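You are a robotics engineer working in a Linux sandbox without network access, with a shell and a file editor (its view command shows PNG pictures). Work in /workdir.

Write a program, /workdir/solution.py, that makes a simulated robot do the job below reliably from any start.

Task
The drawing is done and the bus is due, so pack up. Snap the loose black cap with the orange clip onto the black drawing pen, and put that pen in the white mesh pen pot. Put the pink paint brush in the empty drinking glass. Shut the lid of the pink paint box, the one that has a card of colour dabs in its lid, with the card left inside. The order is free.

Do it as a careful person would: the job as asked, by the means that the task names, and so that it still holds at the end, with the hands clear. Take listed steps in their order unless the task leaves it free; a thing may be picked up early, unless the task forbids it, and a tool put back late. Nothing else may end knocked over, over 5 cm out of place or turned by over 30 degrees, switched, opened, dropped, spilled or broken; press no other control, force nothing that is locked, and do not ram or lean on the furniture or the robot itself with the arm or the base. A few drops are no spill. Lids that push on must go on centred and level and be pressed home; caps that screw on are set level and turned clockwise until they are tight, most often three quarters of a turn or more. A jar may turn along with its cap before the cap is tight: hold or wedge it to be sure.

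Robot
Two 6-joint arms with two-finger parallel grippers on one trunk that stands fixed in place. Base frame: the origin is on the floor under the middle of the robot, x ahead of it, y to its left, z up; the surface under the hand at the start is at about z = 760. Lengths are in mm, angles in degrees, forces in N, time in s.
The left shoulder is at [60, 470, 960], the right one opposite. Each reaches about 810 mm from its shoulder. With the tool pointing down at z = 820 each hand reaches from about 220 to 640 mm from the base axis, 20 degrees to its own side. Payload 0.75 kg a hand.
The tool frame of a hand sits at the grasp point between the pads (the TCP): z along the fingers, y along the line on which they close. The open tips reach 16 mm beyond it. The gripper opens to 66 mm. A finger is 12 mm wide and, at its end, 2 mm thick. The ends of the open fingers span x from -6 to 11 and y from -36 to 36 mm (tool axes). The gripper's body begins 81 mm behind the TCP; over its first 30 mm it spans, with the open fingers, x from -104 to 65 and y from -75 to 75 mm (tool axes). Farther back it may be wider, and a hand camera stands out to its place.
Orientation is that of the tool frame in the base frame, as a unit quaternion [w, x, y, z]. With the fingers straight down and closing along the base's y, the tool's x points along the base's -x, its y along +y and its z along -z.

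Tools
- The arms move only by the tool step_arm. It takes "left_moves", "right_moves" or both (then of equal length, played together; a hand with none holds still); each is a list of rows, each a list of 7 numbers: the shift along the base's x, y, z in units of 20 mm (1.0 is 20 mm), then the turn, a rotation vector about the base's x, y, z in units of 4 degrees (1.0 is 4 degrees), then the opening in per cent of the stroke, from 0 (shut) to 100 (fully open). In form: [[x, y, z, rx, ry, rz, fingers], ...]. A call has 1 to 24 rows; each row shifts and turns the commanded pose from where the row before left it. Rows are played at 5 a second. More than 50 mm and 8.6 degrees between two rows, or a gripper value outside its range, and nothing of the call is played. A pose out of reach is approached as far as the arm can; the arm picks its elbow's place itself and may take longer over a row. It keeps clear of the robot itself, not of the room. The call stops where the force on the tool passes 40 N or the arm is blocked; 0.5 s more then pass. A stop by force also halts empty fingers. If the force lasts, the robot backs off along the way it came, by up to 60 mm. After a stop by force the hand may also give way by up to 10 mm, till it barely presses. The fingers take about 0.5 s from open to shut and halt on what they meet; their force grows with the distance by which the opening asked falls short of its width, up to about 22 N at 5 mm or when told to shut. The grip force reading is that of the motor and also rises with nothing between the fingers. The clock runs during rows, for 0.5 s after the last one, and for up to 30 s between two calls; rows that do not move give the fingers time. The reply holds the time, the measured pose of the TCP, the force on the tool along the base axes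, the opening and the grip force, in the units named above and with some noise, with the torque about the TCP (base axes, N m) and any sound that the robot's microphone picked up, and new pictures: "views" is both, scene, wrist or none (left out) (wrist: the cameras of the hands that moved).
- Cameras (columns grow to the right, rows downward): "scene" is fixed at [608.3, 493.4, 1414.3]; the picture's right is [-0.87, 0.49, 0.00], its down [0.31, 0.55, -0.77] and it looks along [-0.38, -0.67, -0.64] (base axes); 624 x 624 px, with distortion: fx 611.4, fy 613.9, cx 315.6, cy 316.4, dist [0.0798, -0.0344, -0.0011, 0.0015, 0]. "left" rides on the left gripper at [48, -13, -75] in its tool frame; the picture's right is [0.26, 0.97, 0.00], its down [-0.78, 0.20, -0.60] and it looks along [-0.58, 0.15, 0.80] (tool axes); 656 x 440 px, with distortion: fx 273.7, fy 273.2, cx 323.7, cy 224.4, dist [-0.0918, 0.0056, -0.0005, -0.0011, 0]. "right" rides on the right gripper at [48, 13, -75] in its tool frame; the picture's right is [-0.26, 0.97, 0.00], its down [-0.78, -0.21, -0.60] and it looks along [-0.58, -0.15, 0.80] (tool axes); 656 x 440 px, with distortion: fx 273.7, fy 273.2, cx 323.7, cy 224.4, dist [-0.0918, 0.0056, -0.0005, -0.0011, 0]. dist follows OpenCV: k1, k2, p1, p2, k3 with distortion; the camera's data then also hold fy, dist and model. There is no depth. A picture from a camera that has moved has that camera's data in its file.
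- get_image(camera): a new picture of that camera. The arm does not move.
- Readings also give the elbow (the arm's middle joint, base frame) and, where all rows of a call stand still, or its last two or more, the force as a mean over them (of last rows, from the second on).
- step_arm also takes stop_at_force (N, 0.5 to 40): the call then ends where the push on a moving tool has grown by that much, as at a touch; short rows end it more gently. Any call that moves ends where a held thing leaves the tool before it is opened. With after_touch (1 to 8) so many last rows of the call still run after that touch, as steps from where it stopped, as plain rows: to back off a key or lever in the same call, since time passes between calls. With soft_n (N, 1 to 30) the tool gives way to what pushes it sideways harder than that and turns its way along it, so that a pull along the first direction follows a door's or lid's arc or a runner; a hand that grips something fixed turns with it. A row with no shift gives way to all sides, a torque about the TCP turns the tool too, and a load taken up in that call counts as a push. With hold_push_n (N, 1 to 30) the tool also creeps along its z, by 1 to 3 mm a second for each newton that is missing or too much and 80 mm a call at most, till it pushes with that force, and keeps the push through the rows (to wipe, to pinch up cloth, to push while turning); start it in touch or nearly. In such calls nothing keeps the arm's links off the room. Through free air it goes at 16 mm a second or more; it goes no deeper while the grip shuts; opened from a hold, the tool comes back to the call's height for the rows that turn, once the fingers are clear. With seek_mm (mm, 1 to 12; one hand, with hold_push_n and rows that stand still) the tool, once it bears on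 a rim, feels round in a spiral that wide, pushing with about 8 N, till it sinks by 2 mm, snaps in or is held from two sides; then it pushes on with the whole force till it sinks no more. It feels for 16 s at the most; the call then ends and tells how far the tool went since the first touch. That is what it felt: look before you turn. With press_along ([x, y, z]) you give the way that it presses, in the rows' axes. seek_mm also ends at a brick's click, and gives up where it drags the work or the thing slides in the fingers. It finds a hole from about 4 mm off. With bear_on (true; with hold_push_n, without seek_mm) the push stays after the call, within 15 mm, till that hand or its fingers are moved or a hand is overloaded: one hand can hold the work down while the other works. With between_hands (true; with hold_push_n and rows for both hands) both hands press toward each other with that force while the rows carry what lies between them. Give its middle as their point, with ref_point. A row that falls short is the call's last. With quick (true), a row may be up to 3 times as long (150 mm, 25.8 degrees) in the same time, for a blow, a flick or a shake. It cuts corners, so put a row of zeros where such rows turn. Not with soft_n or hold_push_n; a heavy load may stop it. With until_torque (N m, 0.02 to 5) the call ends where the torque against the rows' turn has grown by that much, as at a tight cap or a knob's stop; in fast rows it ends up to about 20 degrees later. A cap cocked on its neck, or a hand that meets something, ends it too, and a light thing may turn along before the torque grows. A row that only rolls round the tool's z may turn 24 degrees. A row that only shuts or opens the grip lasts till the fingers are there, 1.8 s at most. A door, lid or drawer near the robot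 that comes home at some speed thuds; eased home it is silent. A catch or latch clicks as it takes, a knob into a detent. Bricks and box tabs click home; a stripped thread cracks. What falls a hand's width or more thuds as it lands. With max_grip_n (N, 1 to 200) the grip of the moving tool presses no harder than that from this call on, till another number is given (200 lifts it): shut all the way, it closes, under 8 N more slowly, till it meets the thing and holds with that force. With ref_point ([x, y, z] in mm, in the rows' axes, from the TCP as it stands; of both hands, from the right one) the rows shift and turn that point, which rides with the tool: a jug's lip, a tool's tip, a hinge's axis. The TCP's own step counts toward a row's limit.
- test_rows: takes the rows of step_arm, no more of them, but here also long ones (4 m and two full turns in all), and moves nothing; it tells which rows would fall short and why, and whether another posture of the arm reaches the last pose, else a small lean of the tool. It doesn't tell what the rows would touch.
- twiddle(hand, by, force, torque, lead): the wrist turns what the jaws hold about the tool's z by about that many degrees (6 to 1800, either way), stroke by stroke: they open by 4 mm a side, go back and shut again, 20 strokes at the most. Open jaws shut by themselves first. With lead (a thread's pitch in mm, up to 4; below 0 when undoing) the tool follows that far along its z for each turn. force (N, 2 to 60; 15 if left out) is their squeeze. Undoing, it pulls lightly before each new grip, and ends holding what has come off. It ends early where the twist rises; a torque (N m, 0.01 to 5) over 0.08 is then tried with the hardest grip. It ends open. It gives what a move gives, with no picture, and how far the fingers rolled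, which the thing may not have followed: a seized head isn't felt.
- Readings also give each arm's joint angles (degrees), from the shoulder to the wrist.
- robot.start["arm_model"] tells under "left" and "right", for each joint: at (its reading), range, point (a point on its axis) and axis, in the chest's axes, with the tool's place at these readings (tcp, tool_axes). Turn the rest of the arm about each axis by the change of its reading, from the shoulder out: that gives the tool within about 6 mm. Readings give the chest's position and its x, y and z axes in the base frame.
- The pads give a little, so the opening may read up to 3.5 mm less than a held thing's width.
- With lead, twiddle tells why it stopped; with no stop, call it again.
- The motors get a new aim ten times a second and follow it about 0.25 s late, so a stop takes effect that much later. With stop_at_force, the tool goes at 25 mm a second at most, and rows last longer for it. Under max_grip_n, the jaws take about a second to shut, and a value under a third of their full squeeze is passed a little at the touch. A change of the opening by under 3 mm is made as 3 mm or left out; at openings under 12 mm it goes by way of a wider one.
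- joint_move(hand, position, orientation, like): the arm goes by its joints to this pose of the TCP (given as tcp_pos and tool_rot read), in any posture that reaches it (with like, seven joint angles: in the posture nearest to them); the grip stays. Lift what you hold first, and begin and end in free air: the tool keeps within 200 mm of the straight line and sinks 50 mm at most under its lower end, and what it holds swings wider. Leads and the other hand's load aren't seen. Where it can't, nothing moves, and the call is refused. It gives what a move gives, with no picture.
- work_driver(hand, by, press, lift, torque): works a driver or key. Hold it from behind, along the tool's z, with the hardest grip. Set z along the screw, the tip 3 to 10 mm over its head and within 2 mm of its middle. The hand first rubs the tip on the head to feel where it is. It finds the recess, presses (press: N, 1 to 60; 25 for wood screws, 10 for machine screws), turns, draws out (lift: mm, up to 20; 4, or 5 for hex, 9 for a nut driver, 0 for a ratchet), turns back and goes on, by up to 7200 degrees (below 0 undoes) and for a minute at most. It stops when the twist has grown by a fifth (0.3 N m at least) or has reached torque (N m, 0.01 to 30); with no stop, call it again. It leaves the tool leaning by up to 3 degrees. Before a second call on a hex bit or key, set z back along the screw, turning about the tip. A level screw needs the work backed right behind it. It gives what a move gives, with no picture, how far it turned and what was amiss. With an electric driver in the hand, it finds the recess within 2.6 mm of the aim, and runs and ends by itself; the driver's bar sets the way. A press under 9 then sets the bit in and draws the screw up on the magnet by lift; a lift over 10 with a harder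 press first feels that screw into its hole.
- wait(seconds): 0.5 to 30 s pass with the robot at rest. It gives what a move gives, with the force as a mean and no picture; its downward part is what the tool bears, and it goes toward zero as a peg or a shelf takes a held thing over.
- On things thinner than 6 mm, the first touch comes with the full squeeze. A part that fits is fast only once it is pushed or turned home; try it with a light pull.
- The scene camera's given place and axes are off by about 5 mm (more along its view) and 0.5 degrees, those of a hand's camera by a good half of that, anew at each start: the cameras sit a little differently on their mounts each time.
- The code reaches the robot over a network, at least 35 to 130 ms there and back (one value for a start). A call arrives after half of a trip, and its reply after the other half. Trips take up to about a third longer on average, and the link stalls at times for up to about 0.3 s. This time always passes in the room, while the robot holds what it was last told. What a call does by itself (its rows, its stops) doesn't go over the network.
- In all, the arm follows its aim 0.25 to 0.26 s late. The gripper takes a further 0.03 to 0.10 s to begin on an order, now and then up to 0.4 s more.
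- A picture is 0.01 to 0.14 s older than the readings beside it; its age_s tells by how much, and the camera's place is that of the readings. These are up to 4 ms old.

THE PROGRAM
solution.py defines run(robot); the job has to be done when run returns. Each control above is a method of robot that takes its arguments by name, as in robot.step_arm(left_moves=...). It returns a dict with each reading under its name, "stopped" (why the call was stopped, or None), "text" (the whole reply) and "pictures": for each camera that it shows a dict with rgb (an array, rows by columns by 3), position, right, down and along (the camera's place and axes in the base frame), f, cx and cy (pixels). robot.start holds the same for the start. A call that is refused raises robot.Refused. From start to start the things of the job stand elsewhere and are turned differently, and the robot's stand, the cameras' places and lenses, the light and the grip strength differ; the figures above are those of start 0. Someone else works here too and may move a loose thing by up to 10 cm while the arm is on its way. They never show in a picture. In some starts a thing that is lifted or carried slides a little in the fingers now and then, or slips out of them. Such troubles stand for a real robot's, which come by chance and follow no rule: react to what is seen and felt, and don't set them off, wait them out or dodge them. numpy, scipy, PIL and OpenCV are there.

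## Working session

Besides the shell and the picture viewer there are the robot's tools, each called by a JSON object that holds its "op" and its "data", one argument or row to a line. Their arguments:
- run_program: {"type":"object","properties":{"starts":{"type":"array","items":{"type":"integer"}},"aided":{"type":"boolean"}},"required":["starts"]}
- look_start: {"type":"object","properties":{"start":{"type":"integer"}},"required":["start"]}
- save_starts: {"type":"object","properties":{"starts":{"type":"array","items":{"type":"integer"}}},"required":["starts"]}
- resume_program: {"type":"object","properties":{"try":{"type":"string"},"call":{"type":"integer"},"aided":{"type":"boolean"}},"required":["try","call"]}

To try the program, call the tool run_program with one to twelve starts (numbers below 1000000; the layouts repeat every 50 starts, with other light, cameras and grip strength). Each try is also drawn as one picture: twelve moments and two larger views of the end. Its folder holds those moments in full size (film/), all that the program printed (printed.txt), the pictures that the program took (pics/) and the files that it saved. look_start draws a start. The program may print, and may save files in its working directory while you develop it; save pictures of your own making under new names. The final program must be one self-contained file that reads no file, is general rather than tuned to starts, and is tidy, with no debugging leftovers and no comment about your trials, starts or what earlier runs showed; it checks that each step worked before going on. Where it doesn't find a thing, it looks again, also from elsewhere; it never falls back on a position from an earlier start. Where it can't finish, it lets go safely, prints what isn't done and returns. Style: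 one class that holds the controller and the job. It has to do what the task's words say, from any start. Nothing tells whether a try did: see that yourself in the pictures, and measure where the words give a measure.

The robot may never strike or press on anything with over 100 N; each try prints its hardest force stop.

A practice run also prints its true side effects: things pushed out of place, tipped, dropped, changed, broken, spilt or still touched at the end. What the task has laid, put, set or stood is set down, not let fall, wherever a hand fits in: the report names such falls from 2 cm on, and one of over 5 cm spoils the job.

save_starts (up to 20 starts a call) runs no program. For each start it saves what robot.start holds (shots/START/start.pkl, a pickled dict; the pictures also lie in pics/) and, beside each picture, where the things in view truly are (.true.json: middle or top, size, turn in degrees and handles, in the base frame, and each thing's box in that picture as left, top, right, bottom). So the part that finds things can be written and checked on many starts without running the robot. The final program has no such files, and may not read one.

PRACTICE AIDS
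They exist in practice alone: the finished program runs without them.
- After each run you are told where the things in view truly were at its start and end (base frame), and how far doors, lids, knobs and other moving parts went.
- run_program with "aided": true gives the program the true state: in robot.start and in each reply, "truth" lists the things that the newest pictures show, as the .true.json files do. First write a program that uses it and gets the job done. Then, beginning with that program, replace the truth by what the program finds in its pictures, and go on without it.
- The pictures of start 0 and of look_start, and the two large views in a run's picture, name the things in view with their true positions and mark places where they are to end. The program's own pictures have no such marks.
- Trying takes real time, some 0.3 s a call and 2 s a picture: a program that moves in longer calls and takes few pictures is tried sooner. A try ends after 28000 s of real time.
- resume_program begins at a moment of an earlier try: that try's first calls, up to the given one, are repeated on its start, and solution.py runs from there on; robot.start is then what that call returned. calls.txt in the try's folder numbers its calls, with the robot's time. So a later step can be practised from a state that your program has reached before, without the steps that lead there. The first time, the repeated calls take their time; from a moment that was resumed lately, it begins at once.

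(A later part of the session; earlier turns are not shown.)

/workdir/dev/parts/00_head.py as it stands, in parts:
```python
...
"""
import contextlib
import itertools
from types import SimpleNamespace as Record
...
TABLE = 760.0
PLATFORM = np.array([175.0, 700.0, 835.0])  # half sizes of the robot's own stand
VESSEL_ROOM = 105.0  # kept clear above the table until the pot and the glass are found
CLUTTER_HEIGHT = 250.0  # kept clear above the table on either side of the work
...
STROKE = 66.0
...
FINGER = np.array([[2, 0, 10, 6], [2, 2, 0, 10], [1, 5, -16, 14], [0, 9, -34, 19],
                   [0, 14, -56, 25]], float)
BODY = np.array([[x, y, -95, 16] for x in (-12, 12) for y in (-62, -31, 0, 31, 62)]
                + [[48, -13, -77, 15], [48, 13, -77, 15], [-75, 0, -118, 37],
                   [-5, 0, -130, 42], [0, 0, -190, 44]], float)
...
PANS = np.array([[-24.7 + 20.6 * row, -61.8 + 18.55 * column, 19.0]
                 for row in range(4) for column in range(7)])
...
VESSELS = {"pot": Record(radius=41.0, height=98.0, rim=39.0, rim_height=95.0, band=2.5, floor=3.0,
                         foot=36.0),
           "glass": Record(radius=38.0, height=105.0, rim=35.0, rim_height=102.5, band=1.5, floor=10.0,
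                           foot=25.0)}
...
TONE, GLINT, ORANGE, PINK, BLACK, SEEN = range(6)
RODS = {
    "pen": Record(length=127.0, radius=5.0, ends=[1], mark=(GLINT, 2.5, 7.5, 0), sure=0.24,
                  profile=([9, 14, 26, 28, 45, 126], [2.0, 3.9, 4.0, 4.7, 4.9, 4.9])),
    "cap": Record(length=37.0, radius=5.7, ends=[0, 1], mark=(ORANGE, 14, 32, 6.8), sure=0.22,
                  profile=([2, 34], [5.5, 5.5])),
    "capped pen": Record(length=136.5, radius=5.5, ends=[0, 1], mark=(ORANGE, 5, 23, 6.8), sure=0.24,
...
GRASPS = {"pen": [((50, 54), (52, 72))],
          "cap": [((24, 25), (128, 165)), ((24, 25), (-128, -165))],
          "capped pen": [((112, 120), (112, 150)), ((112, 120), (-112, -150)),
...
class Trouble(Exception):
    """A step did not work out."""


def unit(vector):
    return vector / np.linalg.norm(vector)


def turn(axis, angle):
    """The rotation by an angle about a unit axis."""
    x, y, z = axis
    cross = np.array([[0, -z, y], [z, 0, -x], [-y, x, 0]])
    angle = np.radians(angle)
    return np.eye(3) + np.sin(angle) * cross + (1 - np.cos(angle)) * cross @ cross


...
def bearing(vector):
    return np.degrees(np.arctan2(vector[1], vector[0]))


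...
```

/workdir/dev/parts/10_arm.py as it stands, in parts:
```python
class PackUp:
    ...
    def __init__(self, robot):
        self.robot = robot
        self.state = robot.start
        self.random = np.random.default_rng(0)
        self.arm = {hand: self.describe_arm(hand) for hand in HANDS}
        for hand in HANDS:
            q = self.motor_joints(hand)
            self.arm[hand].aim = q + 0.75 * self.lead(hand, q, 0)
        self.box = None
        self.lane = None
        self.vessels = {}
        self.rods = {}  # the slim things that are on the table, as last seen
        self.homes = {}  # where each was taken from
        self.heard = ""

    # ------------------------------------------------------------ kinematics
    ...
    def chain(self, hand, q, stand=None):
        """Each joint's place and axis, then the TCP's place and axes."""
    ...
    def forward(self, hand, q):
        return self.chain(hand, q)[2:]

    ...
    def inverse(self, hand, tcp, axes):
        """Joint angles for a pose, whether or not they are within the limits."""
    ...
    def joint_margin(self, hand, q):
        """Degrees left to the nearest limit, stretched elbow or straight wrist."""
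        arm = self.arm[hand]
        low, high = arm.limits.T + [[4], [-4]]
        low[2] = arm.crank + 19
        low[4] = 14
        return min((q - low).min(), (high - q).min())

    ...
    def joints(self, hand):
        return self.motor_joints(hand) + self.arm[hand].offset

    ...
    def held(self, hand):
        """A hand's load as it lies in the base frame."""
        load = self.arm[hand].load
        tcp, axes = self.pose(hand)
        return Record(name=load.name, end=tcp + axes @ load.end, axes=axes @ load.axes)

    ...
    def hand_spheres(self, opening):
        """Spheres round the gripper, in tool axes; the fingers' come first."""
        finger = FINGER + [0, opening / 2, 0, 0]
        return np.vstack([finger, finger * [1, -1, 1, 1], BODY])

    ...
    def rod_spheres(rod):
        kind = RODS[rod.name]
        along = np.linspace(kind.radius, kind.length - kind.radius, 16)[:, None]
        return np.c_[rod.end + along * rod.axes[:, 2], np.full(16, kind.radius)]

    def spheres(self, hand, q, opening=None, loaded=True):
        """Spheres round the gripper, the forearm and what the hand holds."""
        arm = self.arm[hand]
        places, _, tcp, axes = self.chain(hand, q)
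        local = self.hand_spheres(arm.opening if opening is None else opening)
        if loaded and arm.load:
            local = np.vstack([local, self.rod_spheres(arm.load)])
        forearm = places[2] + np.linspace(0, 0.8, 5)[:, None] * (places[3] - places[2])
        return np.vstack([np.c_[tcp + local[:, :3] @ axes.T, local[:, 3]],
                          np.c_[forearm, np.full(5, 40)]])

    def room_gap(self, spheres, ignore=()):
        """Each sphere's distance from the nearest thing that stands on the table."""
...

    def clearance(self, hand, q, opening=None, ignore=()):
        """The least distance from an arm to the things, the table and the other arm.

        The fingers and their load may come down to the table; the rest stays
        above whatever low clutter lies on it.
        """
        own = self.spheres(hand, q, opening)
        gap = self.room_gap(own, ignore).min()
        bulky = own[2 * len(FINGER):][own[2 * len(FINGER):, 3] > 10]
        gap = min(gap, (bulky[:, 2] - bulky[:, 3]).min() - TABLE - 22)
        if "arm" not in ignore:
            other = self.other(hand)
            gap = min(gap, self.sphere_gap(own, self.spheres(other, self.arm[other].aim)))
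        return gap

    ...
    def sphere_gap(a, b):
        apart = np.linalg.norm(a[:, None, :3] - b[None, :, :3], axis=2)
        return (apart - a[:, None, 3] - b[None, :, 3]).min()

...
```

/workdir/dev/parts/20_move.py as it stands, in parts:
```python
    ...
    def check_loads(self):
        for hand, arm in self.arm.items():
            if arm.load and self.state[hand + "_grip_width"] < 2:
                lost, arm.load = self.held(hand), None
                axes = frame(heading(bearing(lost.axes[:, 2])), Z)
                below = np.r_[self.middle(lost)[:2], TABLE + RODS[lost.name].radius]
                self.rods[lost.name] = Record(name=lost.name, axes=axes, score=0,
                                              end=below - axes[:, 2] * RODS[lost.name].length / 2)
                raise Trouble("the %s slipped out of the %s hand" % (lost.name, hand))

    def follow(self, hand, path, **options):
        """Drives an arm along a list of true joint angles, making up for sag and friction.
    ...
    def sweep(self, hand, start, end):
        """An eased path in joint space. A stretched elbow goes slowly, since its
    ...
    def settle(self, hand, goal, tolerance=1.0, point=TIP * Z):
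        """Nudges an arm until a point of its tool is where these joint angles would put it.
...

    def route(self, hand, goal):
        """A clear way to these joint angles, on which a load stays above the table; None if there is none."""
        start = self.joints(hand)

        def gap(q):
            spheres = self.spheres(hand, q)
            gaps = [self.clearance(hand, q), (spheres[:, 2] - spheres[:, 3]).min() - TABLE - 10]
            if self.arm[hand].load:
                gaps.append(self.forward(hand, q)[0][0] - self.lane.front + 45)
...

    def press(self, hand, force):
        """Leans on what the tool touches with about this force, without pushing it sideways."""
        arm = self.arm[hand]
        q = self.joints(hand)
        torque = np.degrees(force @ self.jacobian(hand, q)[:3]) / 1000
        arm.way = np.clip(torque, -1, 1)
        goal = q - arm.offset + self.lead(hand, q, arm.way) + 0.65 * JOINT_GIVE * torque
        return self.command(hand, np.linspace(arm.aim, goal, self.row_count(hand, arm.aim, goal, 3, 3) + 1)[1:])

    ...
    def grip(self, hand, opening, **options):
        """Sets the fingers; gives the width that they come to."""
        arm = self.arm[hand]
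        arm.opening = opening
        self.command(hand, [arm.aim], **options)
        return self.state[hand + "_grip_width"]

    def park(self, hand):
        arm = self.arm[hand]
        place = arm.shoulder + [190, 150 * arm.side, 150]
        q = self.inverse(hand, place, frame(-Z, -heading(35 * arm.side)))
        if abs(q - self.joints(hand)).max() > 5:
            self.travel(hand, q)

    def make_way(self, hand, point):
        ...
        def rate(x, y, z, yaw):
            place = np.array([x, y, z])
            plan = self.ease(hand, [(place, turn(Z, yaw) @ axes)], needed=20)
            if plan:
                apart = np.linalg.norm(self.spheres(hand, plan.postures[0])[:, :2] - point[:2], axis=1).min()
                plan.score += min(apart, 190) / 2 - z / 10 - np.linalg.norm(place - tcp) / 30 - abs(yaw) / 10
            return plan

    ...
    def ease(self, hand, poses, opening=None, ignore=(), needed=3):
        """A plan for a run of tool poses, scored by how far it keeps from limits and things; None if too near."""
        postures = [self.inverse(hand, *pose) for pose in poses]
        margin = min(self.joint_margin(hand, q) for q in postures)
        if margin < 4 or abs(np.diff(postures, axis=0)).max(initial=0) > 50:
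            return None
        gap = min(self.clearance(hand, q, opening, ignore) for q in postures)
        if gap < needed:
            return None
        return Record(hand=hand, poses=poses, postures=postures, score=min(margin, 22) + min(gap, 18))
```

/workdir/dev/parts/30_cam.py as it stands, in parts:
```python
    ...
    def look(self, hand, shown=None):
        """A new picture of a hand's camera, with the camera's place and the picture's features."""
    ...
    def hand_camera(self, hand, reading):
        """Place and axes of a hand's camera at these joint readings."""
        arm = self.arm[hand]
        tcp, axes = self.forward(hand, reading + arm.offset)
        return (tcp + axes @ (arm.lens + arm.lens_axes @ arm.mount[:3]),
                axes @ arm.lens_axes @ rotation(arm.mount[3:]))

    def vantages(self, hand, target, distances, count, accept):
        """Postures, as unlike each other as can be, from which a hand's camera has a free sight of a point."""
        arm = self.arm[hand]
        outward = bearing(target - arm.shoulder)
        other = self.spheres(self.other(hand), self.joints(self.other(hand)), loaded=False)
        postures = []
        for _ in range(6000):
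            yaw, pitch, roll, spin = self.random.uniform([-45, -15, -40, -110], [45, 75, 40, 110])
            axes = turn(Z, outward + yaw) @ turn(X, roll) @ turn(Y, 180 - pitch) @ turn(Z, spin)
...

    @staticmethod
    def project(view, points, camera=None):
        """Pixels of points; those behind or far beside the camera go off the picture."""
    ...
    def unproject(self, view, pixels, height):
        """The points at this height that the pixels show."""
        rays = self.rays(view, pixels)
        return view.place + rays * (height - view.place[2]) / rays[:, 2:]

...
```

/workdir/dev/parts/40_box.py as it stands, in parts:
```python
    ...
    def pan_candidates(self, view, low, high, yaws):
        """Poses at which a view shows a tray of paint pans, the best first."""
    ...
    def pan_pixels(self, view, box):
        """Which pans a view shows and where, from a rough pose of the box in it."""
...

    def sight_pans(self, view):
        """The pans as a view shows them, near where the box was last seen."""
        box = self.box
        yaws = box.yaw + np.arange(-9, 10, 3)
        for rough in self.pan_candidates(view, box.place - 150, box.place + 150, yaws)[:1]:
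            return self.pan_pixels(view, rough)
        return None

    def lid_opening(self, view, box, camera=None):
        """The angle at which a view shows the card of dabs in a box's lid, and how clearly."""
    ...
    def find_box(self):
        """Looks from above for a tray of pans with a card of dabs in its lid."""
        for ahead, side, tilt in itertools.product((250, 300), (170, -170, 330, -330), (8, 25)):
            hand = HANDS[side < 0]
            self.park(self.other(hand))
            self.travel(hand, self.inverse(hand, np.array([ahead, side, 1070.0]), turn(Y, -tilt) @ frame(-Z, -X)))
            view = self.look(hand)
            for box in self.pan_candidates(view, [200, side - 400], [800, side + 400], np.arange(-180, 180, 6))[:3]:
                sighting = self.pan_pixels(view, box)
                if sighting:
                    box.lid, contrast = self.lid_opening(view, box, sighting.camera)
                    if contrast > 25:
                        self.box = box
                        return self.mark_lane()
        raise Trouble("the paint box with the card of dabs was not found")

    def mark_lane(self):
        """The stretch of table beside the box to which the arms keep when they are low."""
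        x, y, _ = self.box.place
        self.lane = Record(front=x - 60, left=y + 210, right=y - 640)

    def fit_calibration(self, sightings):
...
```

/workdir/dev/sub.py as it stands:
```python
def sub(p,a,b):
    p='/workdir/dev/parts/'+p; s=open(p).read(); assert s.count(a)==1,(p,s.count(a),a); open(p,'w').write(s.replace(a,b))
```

View /workdir/view/a.png

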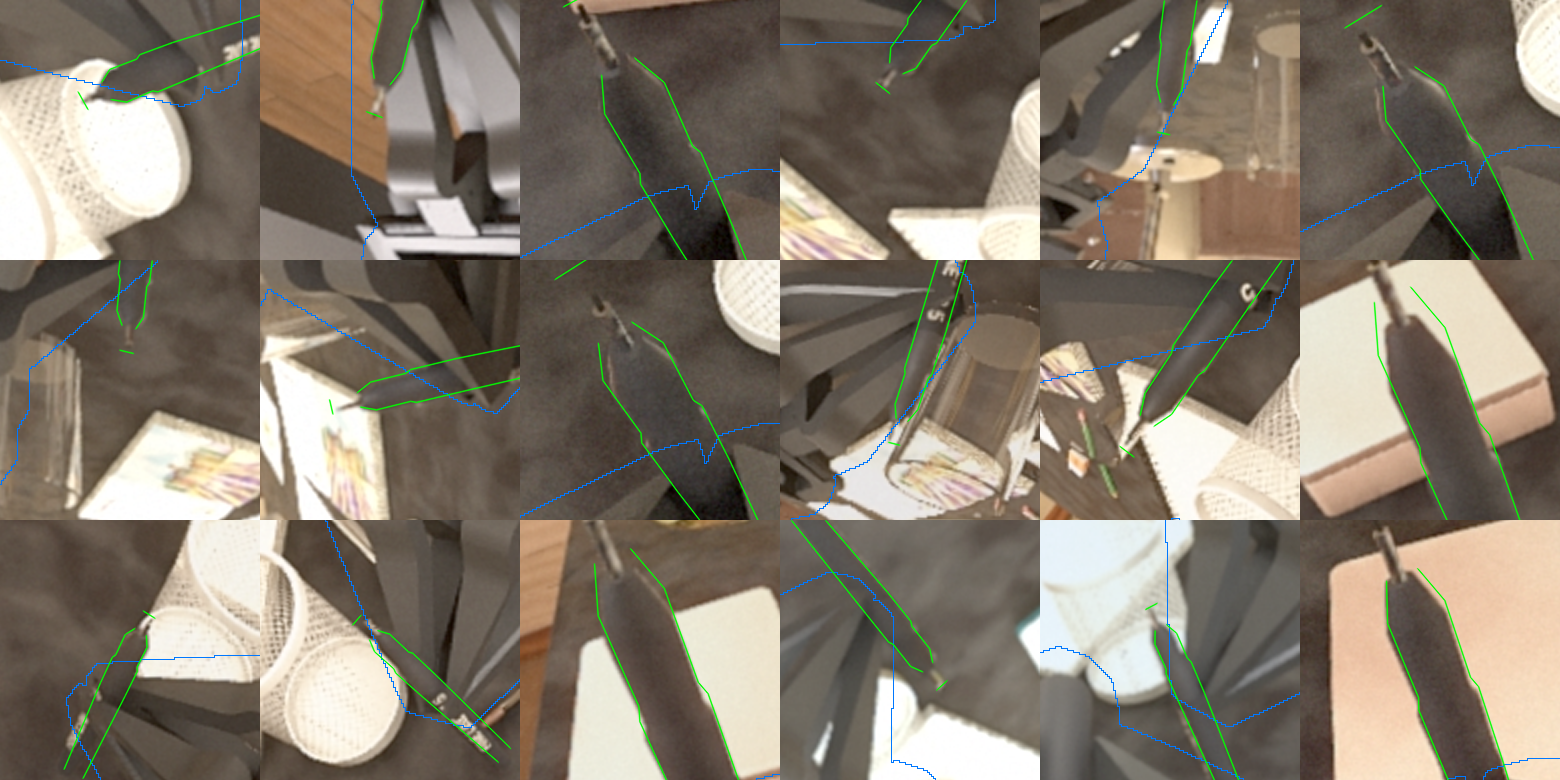

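```bash
cd /workdir/dev; export OMP_NUM_THREADS=1; cp -r parts parts_ctx4_backup; python3 - <<'E'
from sub import sub
# ---- head
sub('00_head.py','''PLATFORM = np.array([175.0, 700.0, 835.0])  # half sizes of the robot's own stand
''','''PLATFORM = np.array([190.0, 700.0, 850.0])  # half sizes of the robot's own stand, with a margin
MOVED_BY = 100.0  # how far someone may move a thing
''')
sub('00_head.py','[9, 14, 26, 28, 45, 126], [2.0, 3.9, 4.0, 4.7, 4.9, 4.9]','[9, 15, 26, 28, 45, 126], [1.7, 3.8, 3.9, 4.6, 4.9, 4.9]')
sub('00_head.py','sure=0.22,','sure=0.235,')
sub('00_head.py','''mark=(GLINT, 2.5, 7.5, 0), sure=0.24''','''mark=(GLINT, 2.5, 7.5, 0), sure=0.21''')
sub('00_head.py','''"cap": [((24, 25), (128, 165)), ((24, 25), (-128, -165))],''','''"cap": [((23, 24), (135, 165)), ((23, 24), (108, 135))],''')
sub('00_head.py','import contextlib\n','import collections\nimport contextlib\n')
# ---- arm
sub('10_arm.py','''        self.heard = ""
''','''        self.false_alarms = collections.Counter()  # how often each seemed to have moved but had not
        self.heard = ""
''')
sub('10_arm.py','''        """Spheres round the gripper, the forearm and what the hand holds."""
        arm = self.arm[hand]
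        places, _, tcp, axes = self.chain(hand, q)
        local = self.hand_spheres(arm.opening if opening is None else opening)
        if loaded and arm.load:
            local = np.vstack([local, self.rod_spheres(arm.load)])
        forearm = places[2] + np.linspace(0, 0.8, 5)[:, None] * (places[3] - places[2])
        return np.vstack([np.c_[tcp + local[:, :3] @ axes.T, local[:, 3]],
                          np.c_[forearm, np.full(5, 40)]])
''','''        """Spheres round the gripper, the forearm and the load, which may have swivelled a little."""
        arm = self.arm[hand]
        places, _, tcp, axes = self.chain(hand, q)
        forearm = places[2] + np.linspace(0, 0.8, 5)[:, None] * (places[3] - places[2])
        local = [self.hand_spheres(arm.opening if opening is None else opening),
                 np.c_[(forearm - tcp) @ axes, np.full(5, 40)]]
        if loaded and arm.load:
            local.append(self.rod_spheres(arm.load))
            local[-1][:, 3] += 0.05 * np.linalg.norm(local[-1][:, :3], axis=1)
        local = np.vstack(local)
        return np.c_[tcp + local[:, :3] @ axes.T, local[:, 3]]
''')
sub('10_arm.py','''    def clearance(self''','''    def berth(self, spheres):
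        """How far spheres keep from wherever someone might move the vessels."""
        gaps = [np.maximum(np.linalg.norm(spheres[:, :2] - vessel.place[:2], axis=1) - vessel.radius - MOVED_BY,
                           spheres[:, 2] - TABLE - VESSELS[name].height) - spheres[:, 3]
                for name, vessel in self.vessels.items()]
        return np.min(gaps, initial=MOVED_BY)

    def clearance(self''')
sub('10_arm.py','own[2 * len(FINGER):][own[2 * len(FINGER):, 3] > 10]','own[2 * len(FINGER):][:len(BODY)]')
# ---- move
s=open('parts/20_move.py').read()
i=s.index('    def route(self'); j=s.index('    def press(self')
s=s[:i]+'''    def route(self, hand, goal, roundabout=False):
        """The roomiest of some ways to these joint angles; None if none is clear. A load stays above the table."""
        start = self.joints(hand)
        loaded = bool(self.arm[hand].load)

        def gaps(q):
            spheres = self.spheres(hand, q)
            room = [self.clearance(hand, q), (spheres[:, 2] - spheres[:, 3]).min() - TABLE - 10]
            if loaded:
                room.append(self.forward(hand, q)[0][0] - self.lane.front + 55)
            return np.array([min(room), self.berth(spheres)])

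        def shortfall(q):
            """Near a tight start or goal, less room has to do."""
            wanted = np.minimum((end_gaps + abs(ends - q).max(1)[:, None] * [0.4, 2]).min(0), [35, 10])
            room = gaps(q)
            return np.maximum(wanted - room, 0) @ [1, 0.15] if room[0] >= min(10, wanted[0]) else np.inf

        def raised(q, lift):
            tcp, axes = self.forward(hand, q)
            back = unit((self.arm[hand].shoulder - tcp) * [1, 1, 0])
            return self.inverse(hand, tcp + lift * (Z + 0.4 * back), axes)

        def scattered():
            return raised((start + goal) / 2, self.random.uniform(0, 200)) + self.random.normal(0, 15, 6)

        ends = np.array([start, goal])
        end_gaps = np.array([gaps(start), gaps(goal)]) - 3
        lifts = (0, 50), (50, 0), (30, 80), (80, 30), (90, 90), (160, 160), (240, 240)
        routes = [] if roundabout else [[]] + [[raised(start, up), raised(goal, down)] for up, down in lifts]
        routes += [[scattered()] for _ in range(40)]
        routes += [[raised(start, 50), scattered(), raised(goal, 50)] for _ in range(60)]
        best, least = None, np.inf
        for marks in routes:
            if all(self.joint_margin(hand, q) > 0 for q in marks):
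                marks = [start, *marks, goal]
                path = [q for a, b in zip(marks, marks[1:]) for q in self.sweep(hand, a, b)]
                worst = 0
                for q in path + [(a + b) / 2 for a, b in zip(path, path[1:]) if loaded]:
                    worst = max(worst, shortfall(q))
                    if worst + len(path) / 5 >= least:
                        break
                else:
                    best, least = path, worst + len(path) / 5
                    if worst < 2:
                        break
        return best

    def travel(self, hand, goal, tolerance=None):
        """Takes an arm to these joint angles. A stop on the way may be mere friction, so it tries again."""
        for attempt in range(3):
            path = self.route(hand, goal, attempt == 2)
            if not path:
                raise Trouble("no clear way for the %s arm" % hand)
            if self.follow(hand, path):
                return self.settle(hand, goal, tolerance) if tolerance else None
        raise Trouble("the %s arm was stopped on its way" % hand)

'''+s[j:]
open('parts/20_move.py','w').write(s)
sub('20_move.py','''                raise Trouble("the %s slipped out''','''                raise Slip("the %s slipped out''')
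sub('00_head.py','''    """A step did not work out."""
''','''    """A step did not work out."""


class Slip(Trouble):
    """A hand has lost what it held."""
''')
sub('20_move.py','''                plan.score += min(apart, 190) / 2 - z / 10 - np.linalg.norm(place - tcp) / 30 - abs(yaw) / 10
''','''                plan.score += min(apart, 190) / 2 - z / 10 - np.linalg.norm(place - tcp) / 30 - abs(yaw) / 10
''')
sub('20_move.py','''        return Record(hand=hand, poses=poses, postures=postures, score=min(margin, 22) + min(gap, 18))
''','''        berth = min(self.berth(self.spheres(hand, q, opening)) for q in postures)
        return Record(hand=hand, poses=poses, postures=postures,
                      score=min(margin, 22) + min(gap, 18) + min(berth, 0) / 15)
''')
# ---- cameras
s=open('parts/30_cam.py').read()
i=s.index('    def vantages(self'); j=s.index('    @staticmethod\n    def project')
s=s[:i]+'''    def vantages(self, hand, target, distances, count, accept, busy):
        """Postures, as unlike each other as can be, from which a hand's camera has a free sight of a point.

        They keep out of the way of the postures that the other arm is busy in.
        """
        arm, other = self.arm[hand], self.other(hand)
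        outward = bearing(target - arm.shoulder)
        busy = busy or [self.joints(other)]
        blocking = self.spheres(other, busy[0], loaded=False)
        swept = np.vstack([self.spheres(other, q) for q in busy])
        postures, roomy = [], []
        for _ in range(6000):
            yaw, pitch, roll, spin = self.random.uniform([-45, -15, -40, -110], [45, 75, 40, 110])
            axes = turn(Z, outward + yaw) @ turn(X, roll) @ turn(Y, 180 - pitch) @ turn(Z, spin)
            aside = [-0.1, self.random.uniform(-0.6, 0.6), 1] if arm.load else [-0.35, -0.13 * arm.side, 1]
            sight = axes @ unit(np.array(aside))
            if not accept(sight):
                continue
            distance = self.random.uniform(*distances)
            q = self.inverse(hand, target - sight * distance - axes @ arm.lens, axes)
            if abs(q[3]) > 130 or self.joint_margin(hand, q) < 10:
                continue
            line = np.c_[target - np.linspace(25, distance - 30, 16)[:, None] * sight, np.zeros(16)]
            opening = None if arm.load else STROKE
            own = self.spheres(hand, q, opening)
            if (self.clearance(hand, q, opening) > 25 and self.sphere_gap(own, swept) > 25
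                    and self.sphere_gap(line, own[2 * len(FINGER) + len(BODY):]) > 8
                    and self.sphere_gap(line, blocking) > 3
                    and (not self.rods or self.room_gap(line, RODS).min() > 1)
                    and (not arm.load or own[0, 0] > self.lane.front - 30)):
                postures.append(q)
                roomy += [q] * bool(self.berth(own) > 5)
                if len(roomy) == 14 * count:
                    break
        postures = roomy if len(roomy) > 2 * count else postures
        if not postures:
            return []
        scaled = np.array(postures) * [2, 1.5, 1, 1, 1.5, 0.6]
        chosen = [np.abs(postures - self.joints(hand)).max(1).argmin()]
        while len(chosen) < min(count, len(postures)):
            chosen.append(np.linalg.norm(scaled[:, None] - scaled[chosen], axis=2).min(1).argmax())
        return sorted((postures[i] for i in chosen), key=lambda q: abs(q[5] - postures[chosen[0]][5]))

    def look_at(self, hand, target, distances, count, accept, shown=None, busy=None):
        """Pictures of a point from several sides, along lines of sight that are accepted."""
        views = []
        for q in self.vantages(hand, target, distances, count, accept, busy):
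            try:
                self.travel(hand, q)
            except Slip:
                raise
            except Trouble:
                continue
            if not self.arm[hand].load and self.arm[hand].opening < STROKE:
                self.grip(hand, STROKE)
            views.append(self.look(hand, shown))
        return views

    def watch_over(self, plan, target, accept):
        """Posts the idle hand where it can watch a plan being carried out; gives its first picture in a list."""
        for distances in ((190, 270), (270, 350), (350, 450)):
            views = self.look_at(self.other(plan.hand), target, distances, 1, accept, plan.hand, plan.postures)
            if views:
                return views
        self.park(self.other(plan.hand))
        return []

'''+s[j:]
open('parts/30_cam.py','w').write(s)
# ---- box
sub('40_box.py','''    def sight_pans(self, view):
        """The pans as a view shows them, near where the box was last seen."""
        box = self.box
        yaws = box.yaw + np.arange(-9, 10, 3)
        for rough in self.pan_candidates(view, box.place - 150, box.place + 150, yaws)[:1]:
            return self.pan_pixels(view, rough)
        return None
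''','''    def sight_pans(self, view, turned=9):
        """The pans as a view shows them, near where the box was last seen and turned by so much at most."""
        box = self.box
        yaws = box.yaw + np.arange(-turned, turned + 1, 3)
        for rough in self.pan_candidates(view, box.place - 200, box.place + 200, yaws)[:1]:
            return self.pan_pixels(view, rough)
        return None

    def box_pose(self, sighting):
        """The place and the turn of the box whose pans were sighted."""
        sighting.view.place, sighting.view.axes = self.hand_camera(sighting.view.camera, sighting.view.q)
        seen = self.unproject(sighting.view, sighting.pixels, TABLE + PANS[0, 2])
        a, b = (points[:, 0] + 1j * points[:, 1] for points in (sighting.pans, seen))
        yaw = np.angle(np.vdot(a - a.mean(), b - b.mean()), deg=True)
        return seen.mean(0) - turn(Z, yaw) @ sighting.pans.mean(0), yaw

    def check_box(self, views):
        """Notes where views show the open box, and raises if that is not where it was."""
        for sighting in filter(None, (self.sight_pans(view, 60) for view in views)):
            before = Record(**vars(self.box))
            self.box.place, self.box.yaw = self.box_pose(sighting)
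            angle, contrast = self.lid_opening(sighting.view, self.box)
            if contrast > 25 and abs(angle - self.box.lid) > 8:
                self.box.lid = angle
            if (np.linalg.norm(self.box.place - before.place) > 8 or abs(self.box.yaw - before.yaw) > 4
                    or self.box.lid != before.lid):
                raise Trouble("the paint box has been moved")
''')
sub('40_box.py','''                        return self.mark_lane()
''','''                        return self.mark_lane(self.lane.sighting if self.lane else sighting)
''')
sub('40_box.py','''    def mark_lane(self):
        """The stretch of table beside the box to which the arms keep when they are low."""
        x, y, _ = self.box.place
        self.lane = Record(front=x - 60, left=y + 210, right=y - 640)
''','''    def mark_lane(self, sighting):
        """The stretch of table, beside the box as first sighted, to which the arms keep when they are low."""
        (x, y, _), _ = self.box_pose(sighting)
        self.lane = Record(front=x - 60, left=y + 210, right=y - 640, sighting=sighting)
''')
sub('40_box.py','''                self.mark_lane()
                return sightings, errors
''','''                return self.mark_lane(self.lane.sighting)
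''')
E
grep -n "look_at(" parts/*.py | cut -c1-150
```

```text
parts/30_cam.py:66:    def look_at(self, hand, target, distances, count, accept, shown=None, busy=None):
parts/30_cam.py:84:            views = self.look_at(self.other(plan.hand), target, distances, 1, accept, plan.hand, plan.postures)
parts/40_box.py:158:            views = self.look_at(hand, self.box.place + axes @ PANS.mean(0), (190, 320), 9,
parts/40_box.py:180:                        views += self.look_at(hand, np.array([x, y, TABLE]), (250, 300), 1,
parts/50_find.py:183:                views += self.look_at(hand, point, (140, 230), 3, lambda sight: sight[2] < -0.6 and sight @ facing < 0.1)
parts/50_find.py:268:        views = self.look_at(self.other(hand), target, (130, 210), 2, shown=hand,
parts/70_job.py:57:        views = self.look_at(hand, self.box.place, (230, 300), 2,
```

```bash
cd /workdir && ls dev dev/parts && wc -l dev/parts/*.py && cat dev/build.sh && cat dev/parts/00_head.py
```

```text
dev:
__pycache__
build.sh
cal2.py
cal3.py
cal4.py
cal5.py
cal_004_start0.pkl
cal_004_start4.pkl
capx.py
core.py
crop.py
data.py
dry.py
exp.py
fit.py
fr.py
fr2.py
mont.py
ov.py
parts
parts_ctx4_backup
pnp.py
show.py
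sub.py
t1.py
t10.py
t11.py
t2.py
t3.py
t4.py
t5.py
t6.py
t7.py
t8.py
t9.py
trial.py
truth.py
xb.py

dev/parts:
00_head.py
10_arm.py
20_move.py
30_cam.py
40_box.py
50_find.py
60_hand.py
70_job.py
  146 dev/parts/00_head.py
  231 dev/parts/10_arm.py
  287 dev/parts/20_move.py
  170 dev/parts/30_cam.py
  183 dev/parts/40_box.py
  273 dev/parts/50_find.py
  152 dev/parts/60_hand.py
  166 dev/parts/70_job.py
 1608 total
#!/bin/bash
cd /workdir/dev; cat parts/*.py > core.py; python3 -c "import core"
"""Packs up after drawing: caps the pen and puts it in the pen pot, stands the
paint brush in the glass and shuts the paint box.

Lengths are in mm and angles in degrees, in the robot's base frame.
"""
import collections
import contextlib
import itertools
from types import SimpleNamespace as Record

import cv2
import numpy as np
from scipy.optimize import least_squares
from scipy.spatial.transform import Rotation

HANDS = ("left", "right")
X, Y, Z = np.eye(3)
TABLE = 760.0
PLATFORM = np.array([190.0, 700.0, 850.0])  # half sizes of the robot's own stand, with a margin
MOVED_BY = 100.0  # how far someone may move a thing
VESSEL_ROOM = 105.0  # kept clear above the table until the pot and the glass are found
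CLUTTER_HEIGHT = 250.0  # kept clear above the table on either side of the work

# Each joint's give (degrees per N m of weight) and friction (degrees, and per N m).
JOINT_GIVE = np.array([0, 0.183, 0.105, 0.49, 0.17, 0])
JOINT_FRICTION = np.array([0.15, 0.53, 0.42, 0.17, 0.22, 0.18])
JOINT_LOAD_FRICTION = np.array([0, 0.086, 0, 0, 0, 0])

# The gripper: full opening, how far the tips reach past the TCP, and spheres
# (x, y, z, radius in tool axes) round one finger (y from its pad) and the body.
STROKE = 66.0
TIP = 16.0
FINGER = np.array([[2, 0, 10, 6], [2, 2, 0, 10], [1, 5, -16, 14], [0, 9, -34, 19],
                   [0, 14, -56, 25]], float)
BODY = np.array([[x, y, -95, 16] for x in (-12, 12) for y in (-62, -31, 0, 31, 62)]
                + [[48, -13, -77, 15], [48, 13, -77, 15], [-75, 0, -118, 37],
                   [-5, 0, -130, 42], [0, 0, -190, 44]], float)
PICK_OPENING = 24.0
RETREAT = 40.0
PAD = np.array([2.3, 0.0, 7.0])  # where a thing is best held
# A finger's outline as cameras see it: z, least and greatest x, and thickness.
FINGER_OUTLINE = ((TIP + 1.5, -5.5, 10.5, 6), (-25, -19, 20, 25), (-45, -26, 26, 42), (-70, -26, 26, 44))

# The paint box, in its own frame: origin on the table under the middle of the
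# body, x towards the hinge.
BOX_HALF = np.array([60.0, 80.0])
BOX_HEIGHT = 22.0
LID_LENGTH = 121.0
LID_THICK = 12.0
PANS = np.array([[-24.7 + 20.6 * row, -61.8 + 18.55 * column, 19.0]
                 for row in range(4) for column in range(7)])
PAN_COLOURS = np.array([list(bytes.fromhex(colour)) for colour in """
    2a201d 312c2c 36241d 69692d 3d2a20 5d7c1f 974721
    2a3226 333790 4db678 2b8788 2d2737 2d6aac 2a616f
    42234a de321f ae351e 76201a 9d223c f43c2b e4282e
    f09b42 ee7046 d8941e f1832d eccf37 f2b32d ebc488""".split()], float)
DABS = np.array([[-33.5 - 20.3 * row, -61.0 + 17.1 * column, 4.5]  # in the lid's frame
                 for row in range(4) for column in range(7)])

# The pot and the glass: outer size, the rim's circle and half width, and the floor's height and radius.
VESSELS = {"pot": Record(radius=41.0, height=98.0, rim=39.0, rim_height=95.0, band=2.5, floor=3.0,
                         foot=36.0),
           "glass": Record(radius=38.0, height=105.0, rim=35.0, rim_height=102.5, band=1.5, floor=10.0,
                           foot=25.0)}

# The slim things, each measured from one end: the pen from its nib, the cap from
# its mouth, the capped pen from the cap's top and the brush from the handle's tip.
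# Each has radii along it, blunt ends, a mark (colour, from, to, off the axis) and
# the score from which a sighting of it counts.
TONE, GLINT, ORANGE, PINK, BLACK, SEEN = range(6)
RODS = {
    "pen": Record(length=127.0, radius=5.0, ends=[1], mark=(GLINT, 2.5, 7.5, 0), sure=0.21,
                  profile=([9, 15, 26, 28, 45, 126], [1.7, 3.8, 3.9, 4.6, 4.9, 4.9])),
    "cap": Record(length=37.0, radius=5.7, ends=[0, 1], mark=(ORANGE, 14, 32, 6.8), sure=0.235,
                  profile=([2, 34], [5.5, 5.5])),
    "capped pen": Record(length=136.5, radius=5.5, ends=[0, 1], mark=(ORANGE, 5, 23, 6.8), sure=0.24,
                         profile=([3, 37, 38, 135], [5.5, 5.5, 4.7, 4.9])),
    "brush": Record(length=190.0, radius=3.8, ends=[0], mark=(PINK, 3, 141, 0), sure=0.45,
                    profile=([2, 120, 144, 180], [1.9, 4.0, 3.1, 2.4]))}
CAP_DEPTH = 27.5  # how far the nib goes into the cap

# The ways to hold each: how far along it, and the angle between it and the
# fingers, which is positive where its first end is on the camera's side.
GRASPS = {"pen": [((50, 54), (52, 72))],
          "cap": [((23, 24), (135, 165)), ((23, 24), (108, 135))],
          "capped pen": [((112, 120), (112, 150)), ((112, 120), (-112, -150)),
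                         ((16, 24), (30, 68)), ((16, 24), (-30, -68))],
          "brush": [((118, 130), (85, 120)), ((118, 130), (-85, -120))]}
# The same for a hand that takes a thing only to pass it on.
PASSING_GRASPS = {"pen": [((98, 108), (80, 125)), ((98, 108), (-80, -125))],
                  "capped pen": [((60, 76), (60, 120)), ((60, 76), (-60, -120))],
                  "brush": [((55, 70), (55, 100)), ((55, 70), (-55, -100))]}


class Trouble(Exception):
    """A step did not work out."""


class Slip(Trouble):
    """A hand has lost what it held."""


def unit(vector):
    return vector / np.linalg.norm(vector)


def turn(axis, angle):
    """The rotation by an angle about a unit axis."""
    x, y, z = axis
    cross = np.array([[0, -z, y], [z, 0, -x], [-y, x, 0]])
    angle = np.radians(angle)
    return np.eye(3) + np.sin(angle) * cross + (1 - np.cos(angle)) * cross @ cross


def rotation(vector):
    return Rotation.from_rotvec(vector, degrees=True).as_matrix()


def rotation_vector(matrix):
    return Rotation.from_matrix(matrix).as_rotvec(degrees=True)


def heading(angle):
    """The level unit vector that points so many degrees left of ahead."""
    return turn(Z, angle)[:, 0]


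def bearing(vector):
    return np.degrees(np.arctan2(vector[1], vector[0]))


def angle_between(a, b):
    return np.degrees(np.arccos(np.clip(unit(a) @ unit(b), -1, 1)))


def frame(z, x):
    """Axes with this z and an x as near as can be to the one given."""
    z = unit(z)
    x = unit(x - z * (x @ z))
    return np.column_stack([x, np.cross(z, x), z])


def blur(image, sigma):
    return cv2.GaussianBlur(np.asarray(image, np.float32), (0, 0), sigma)
```

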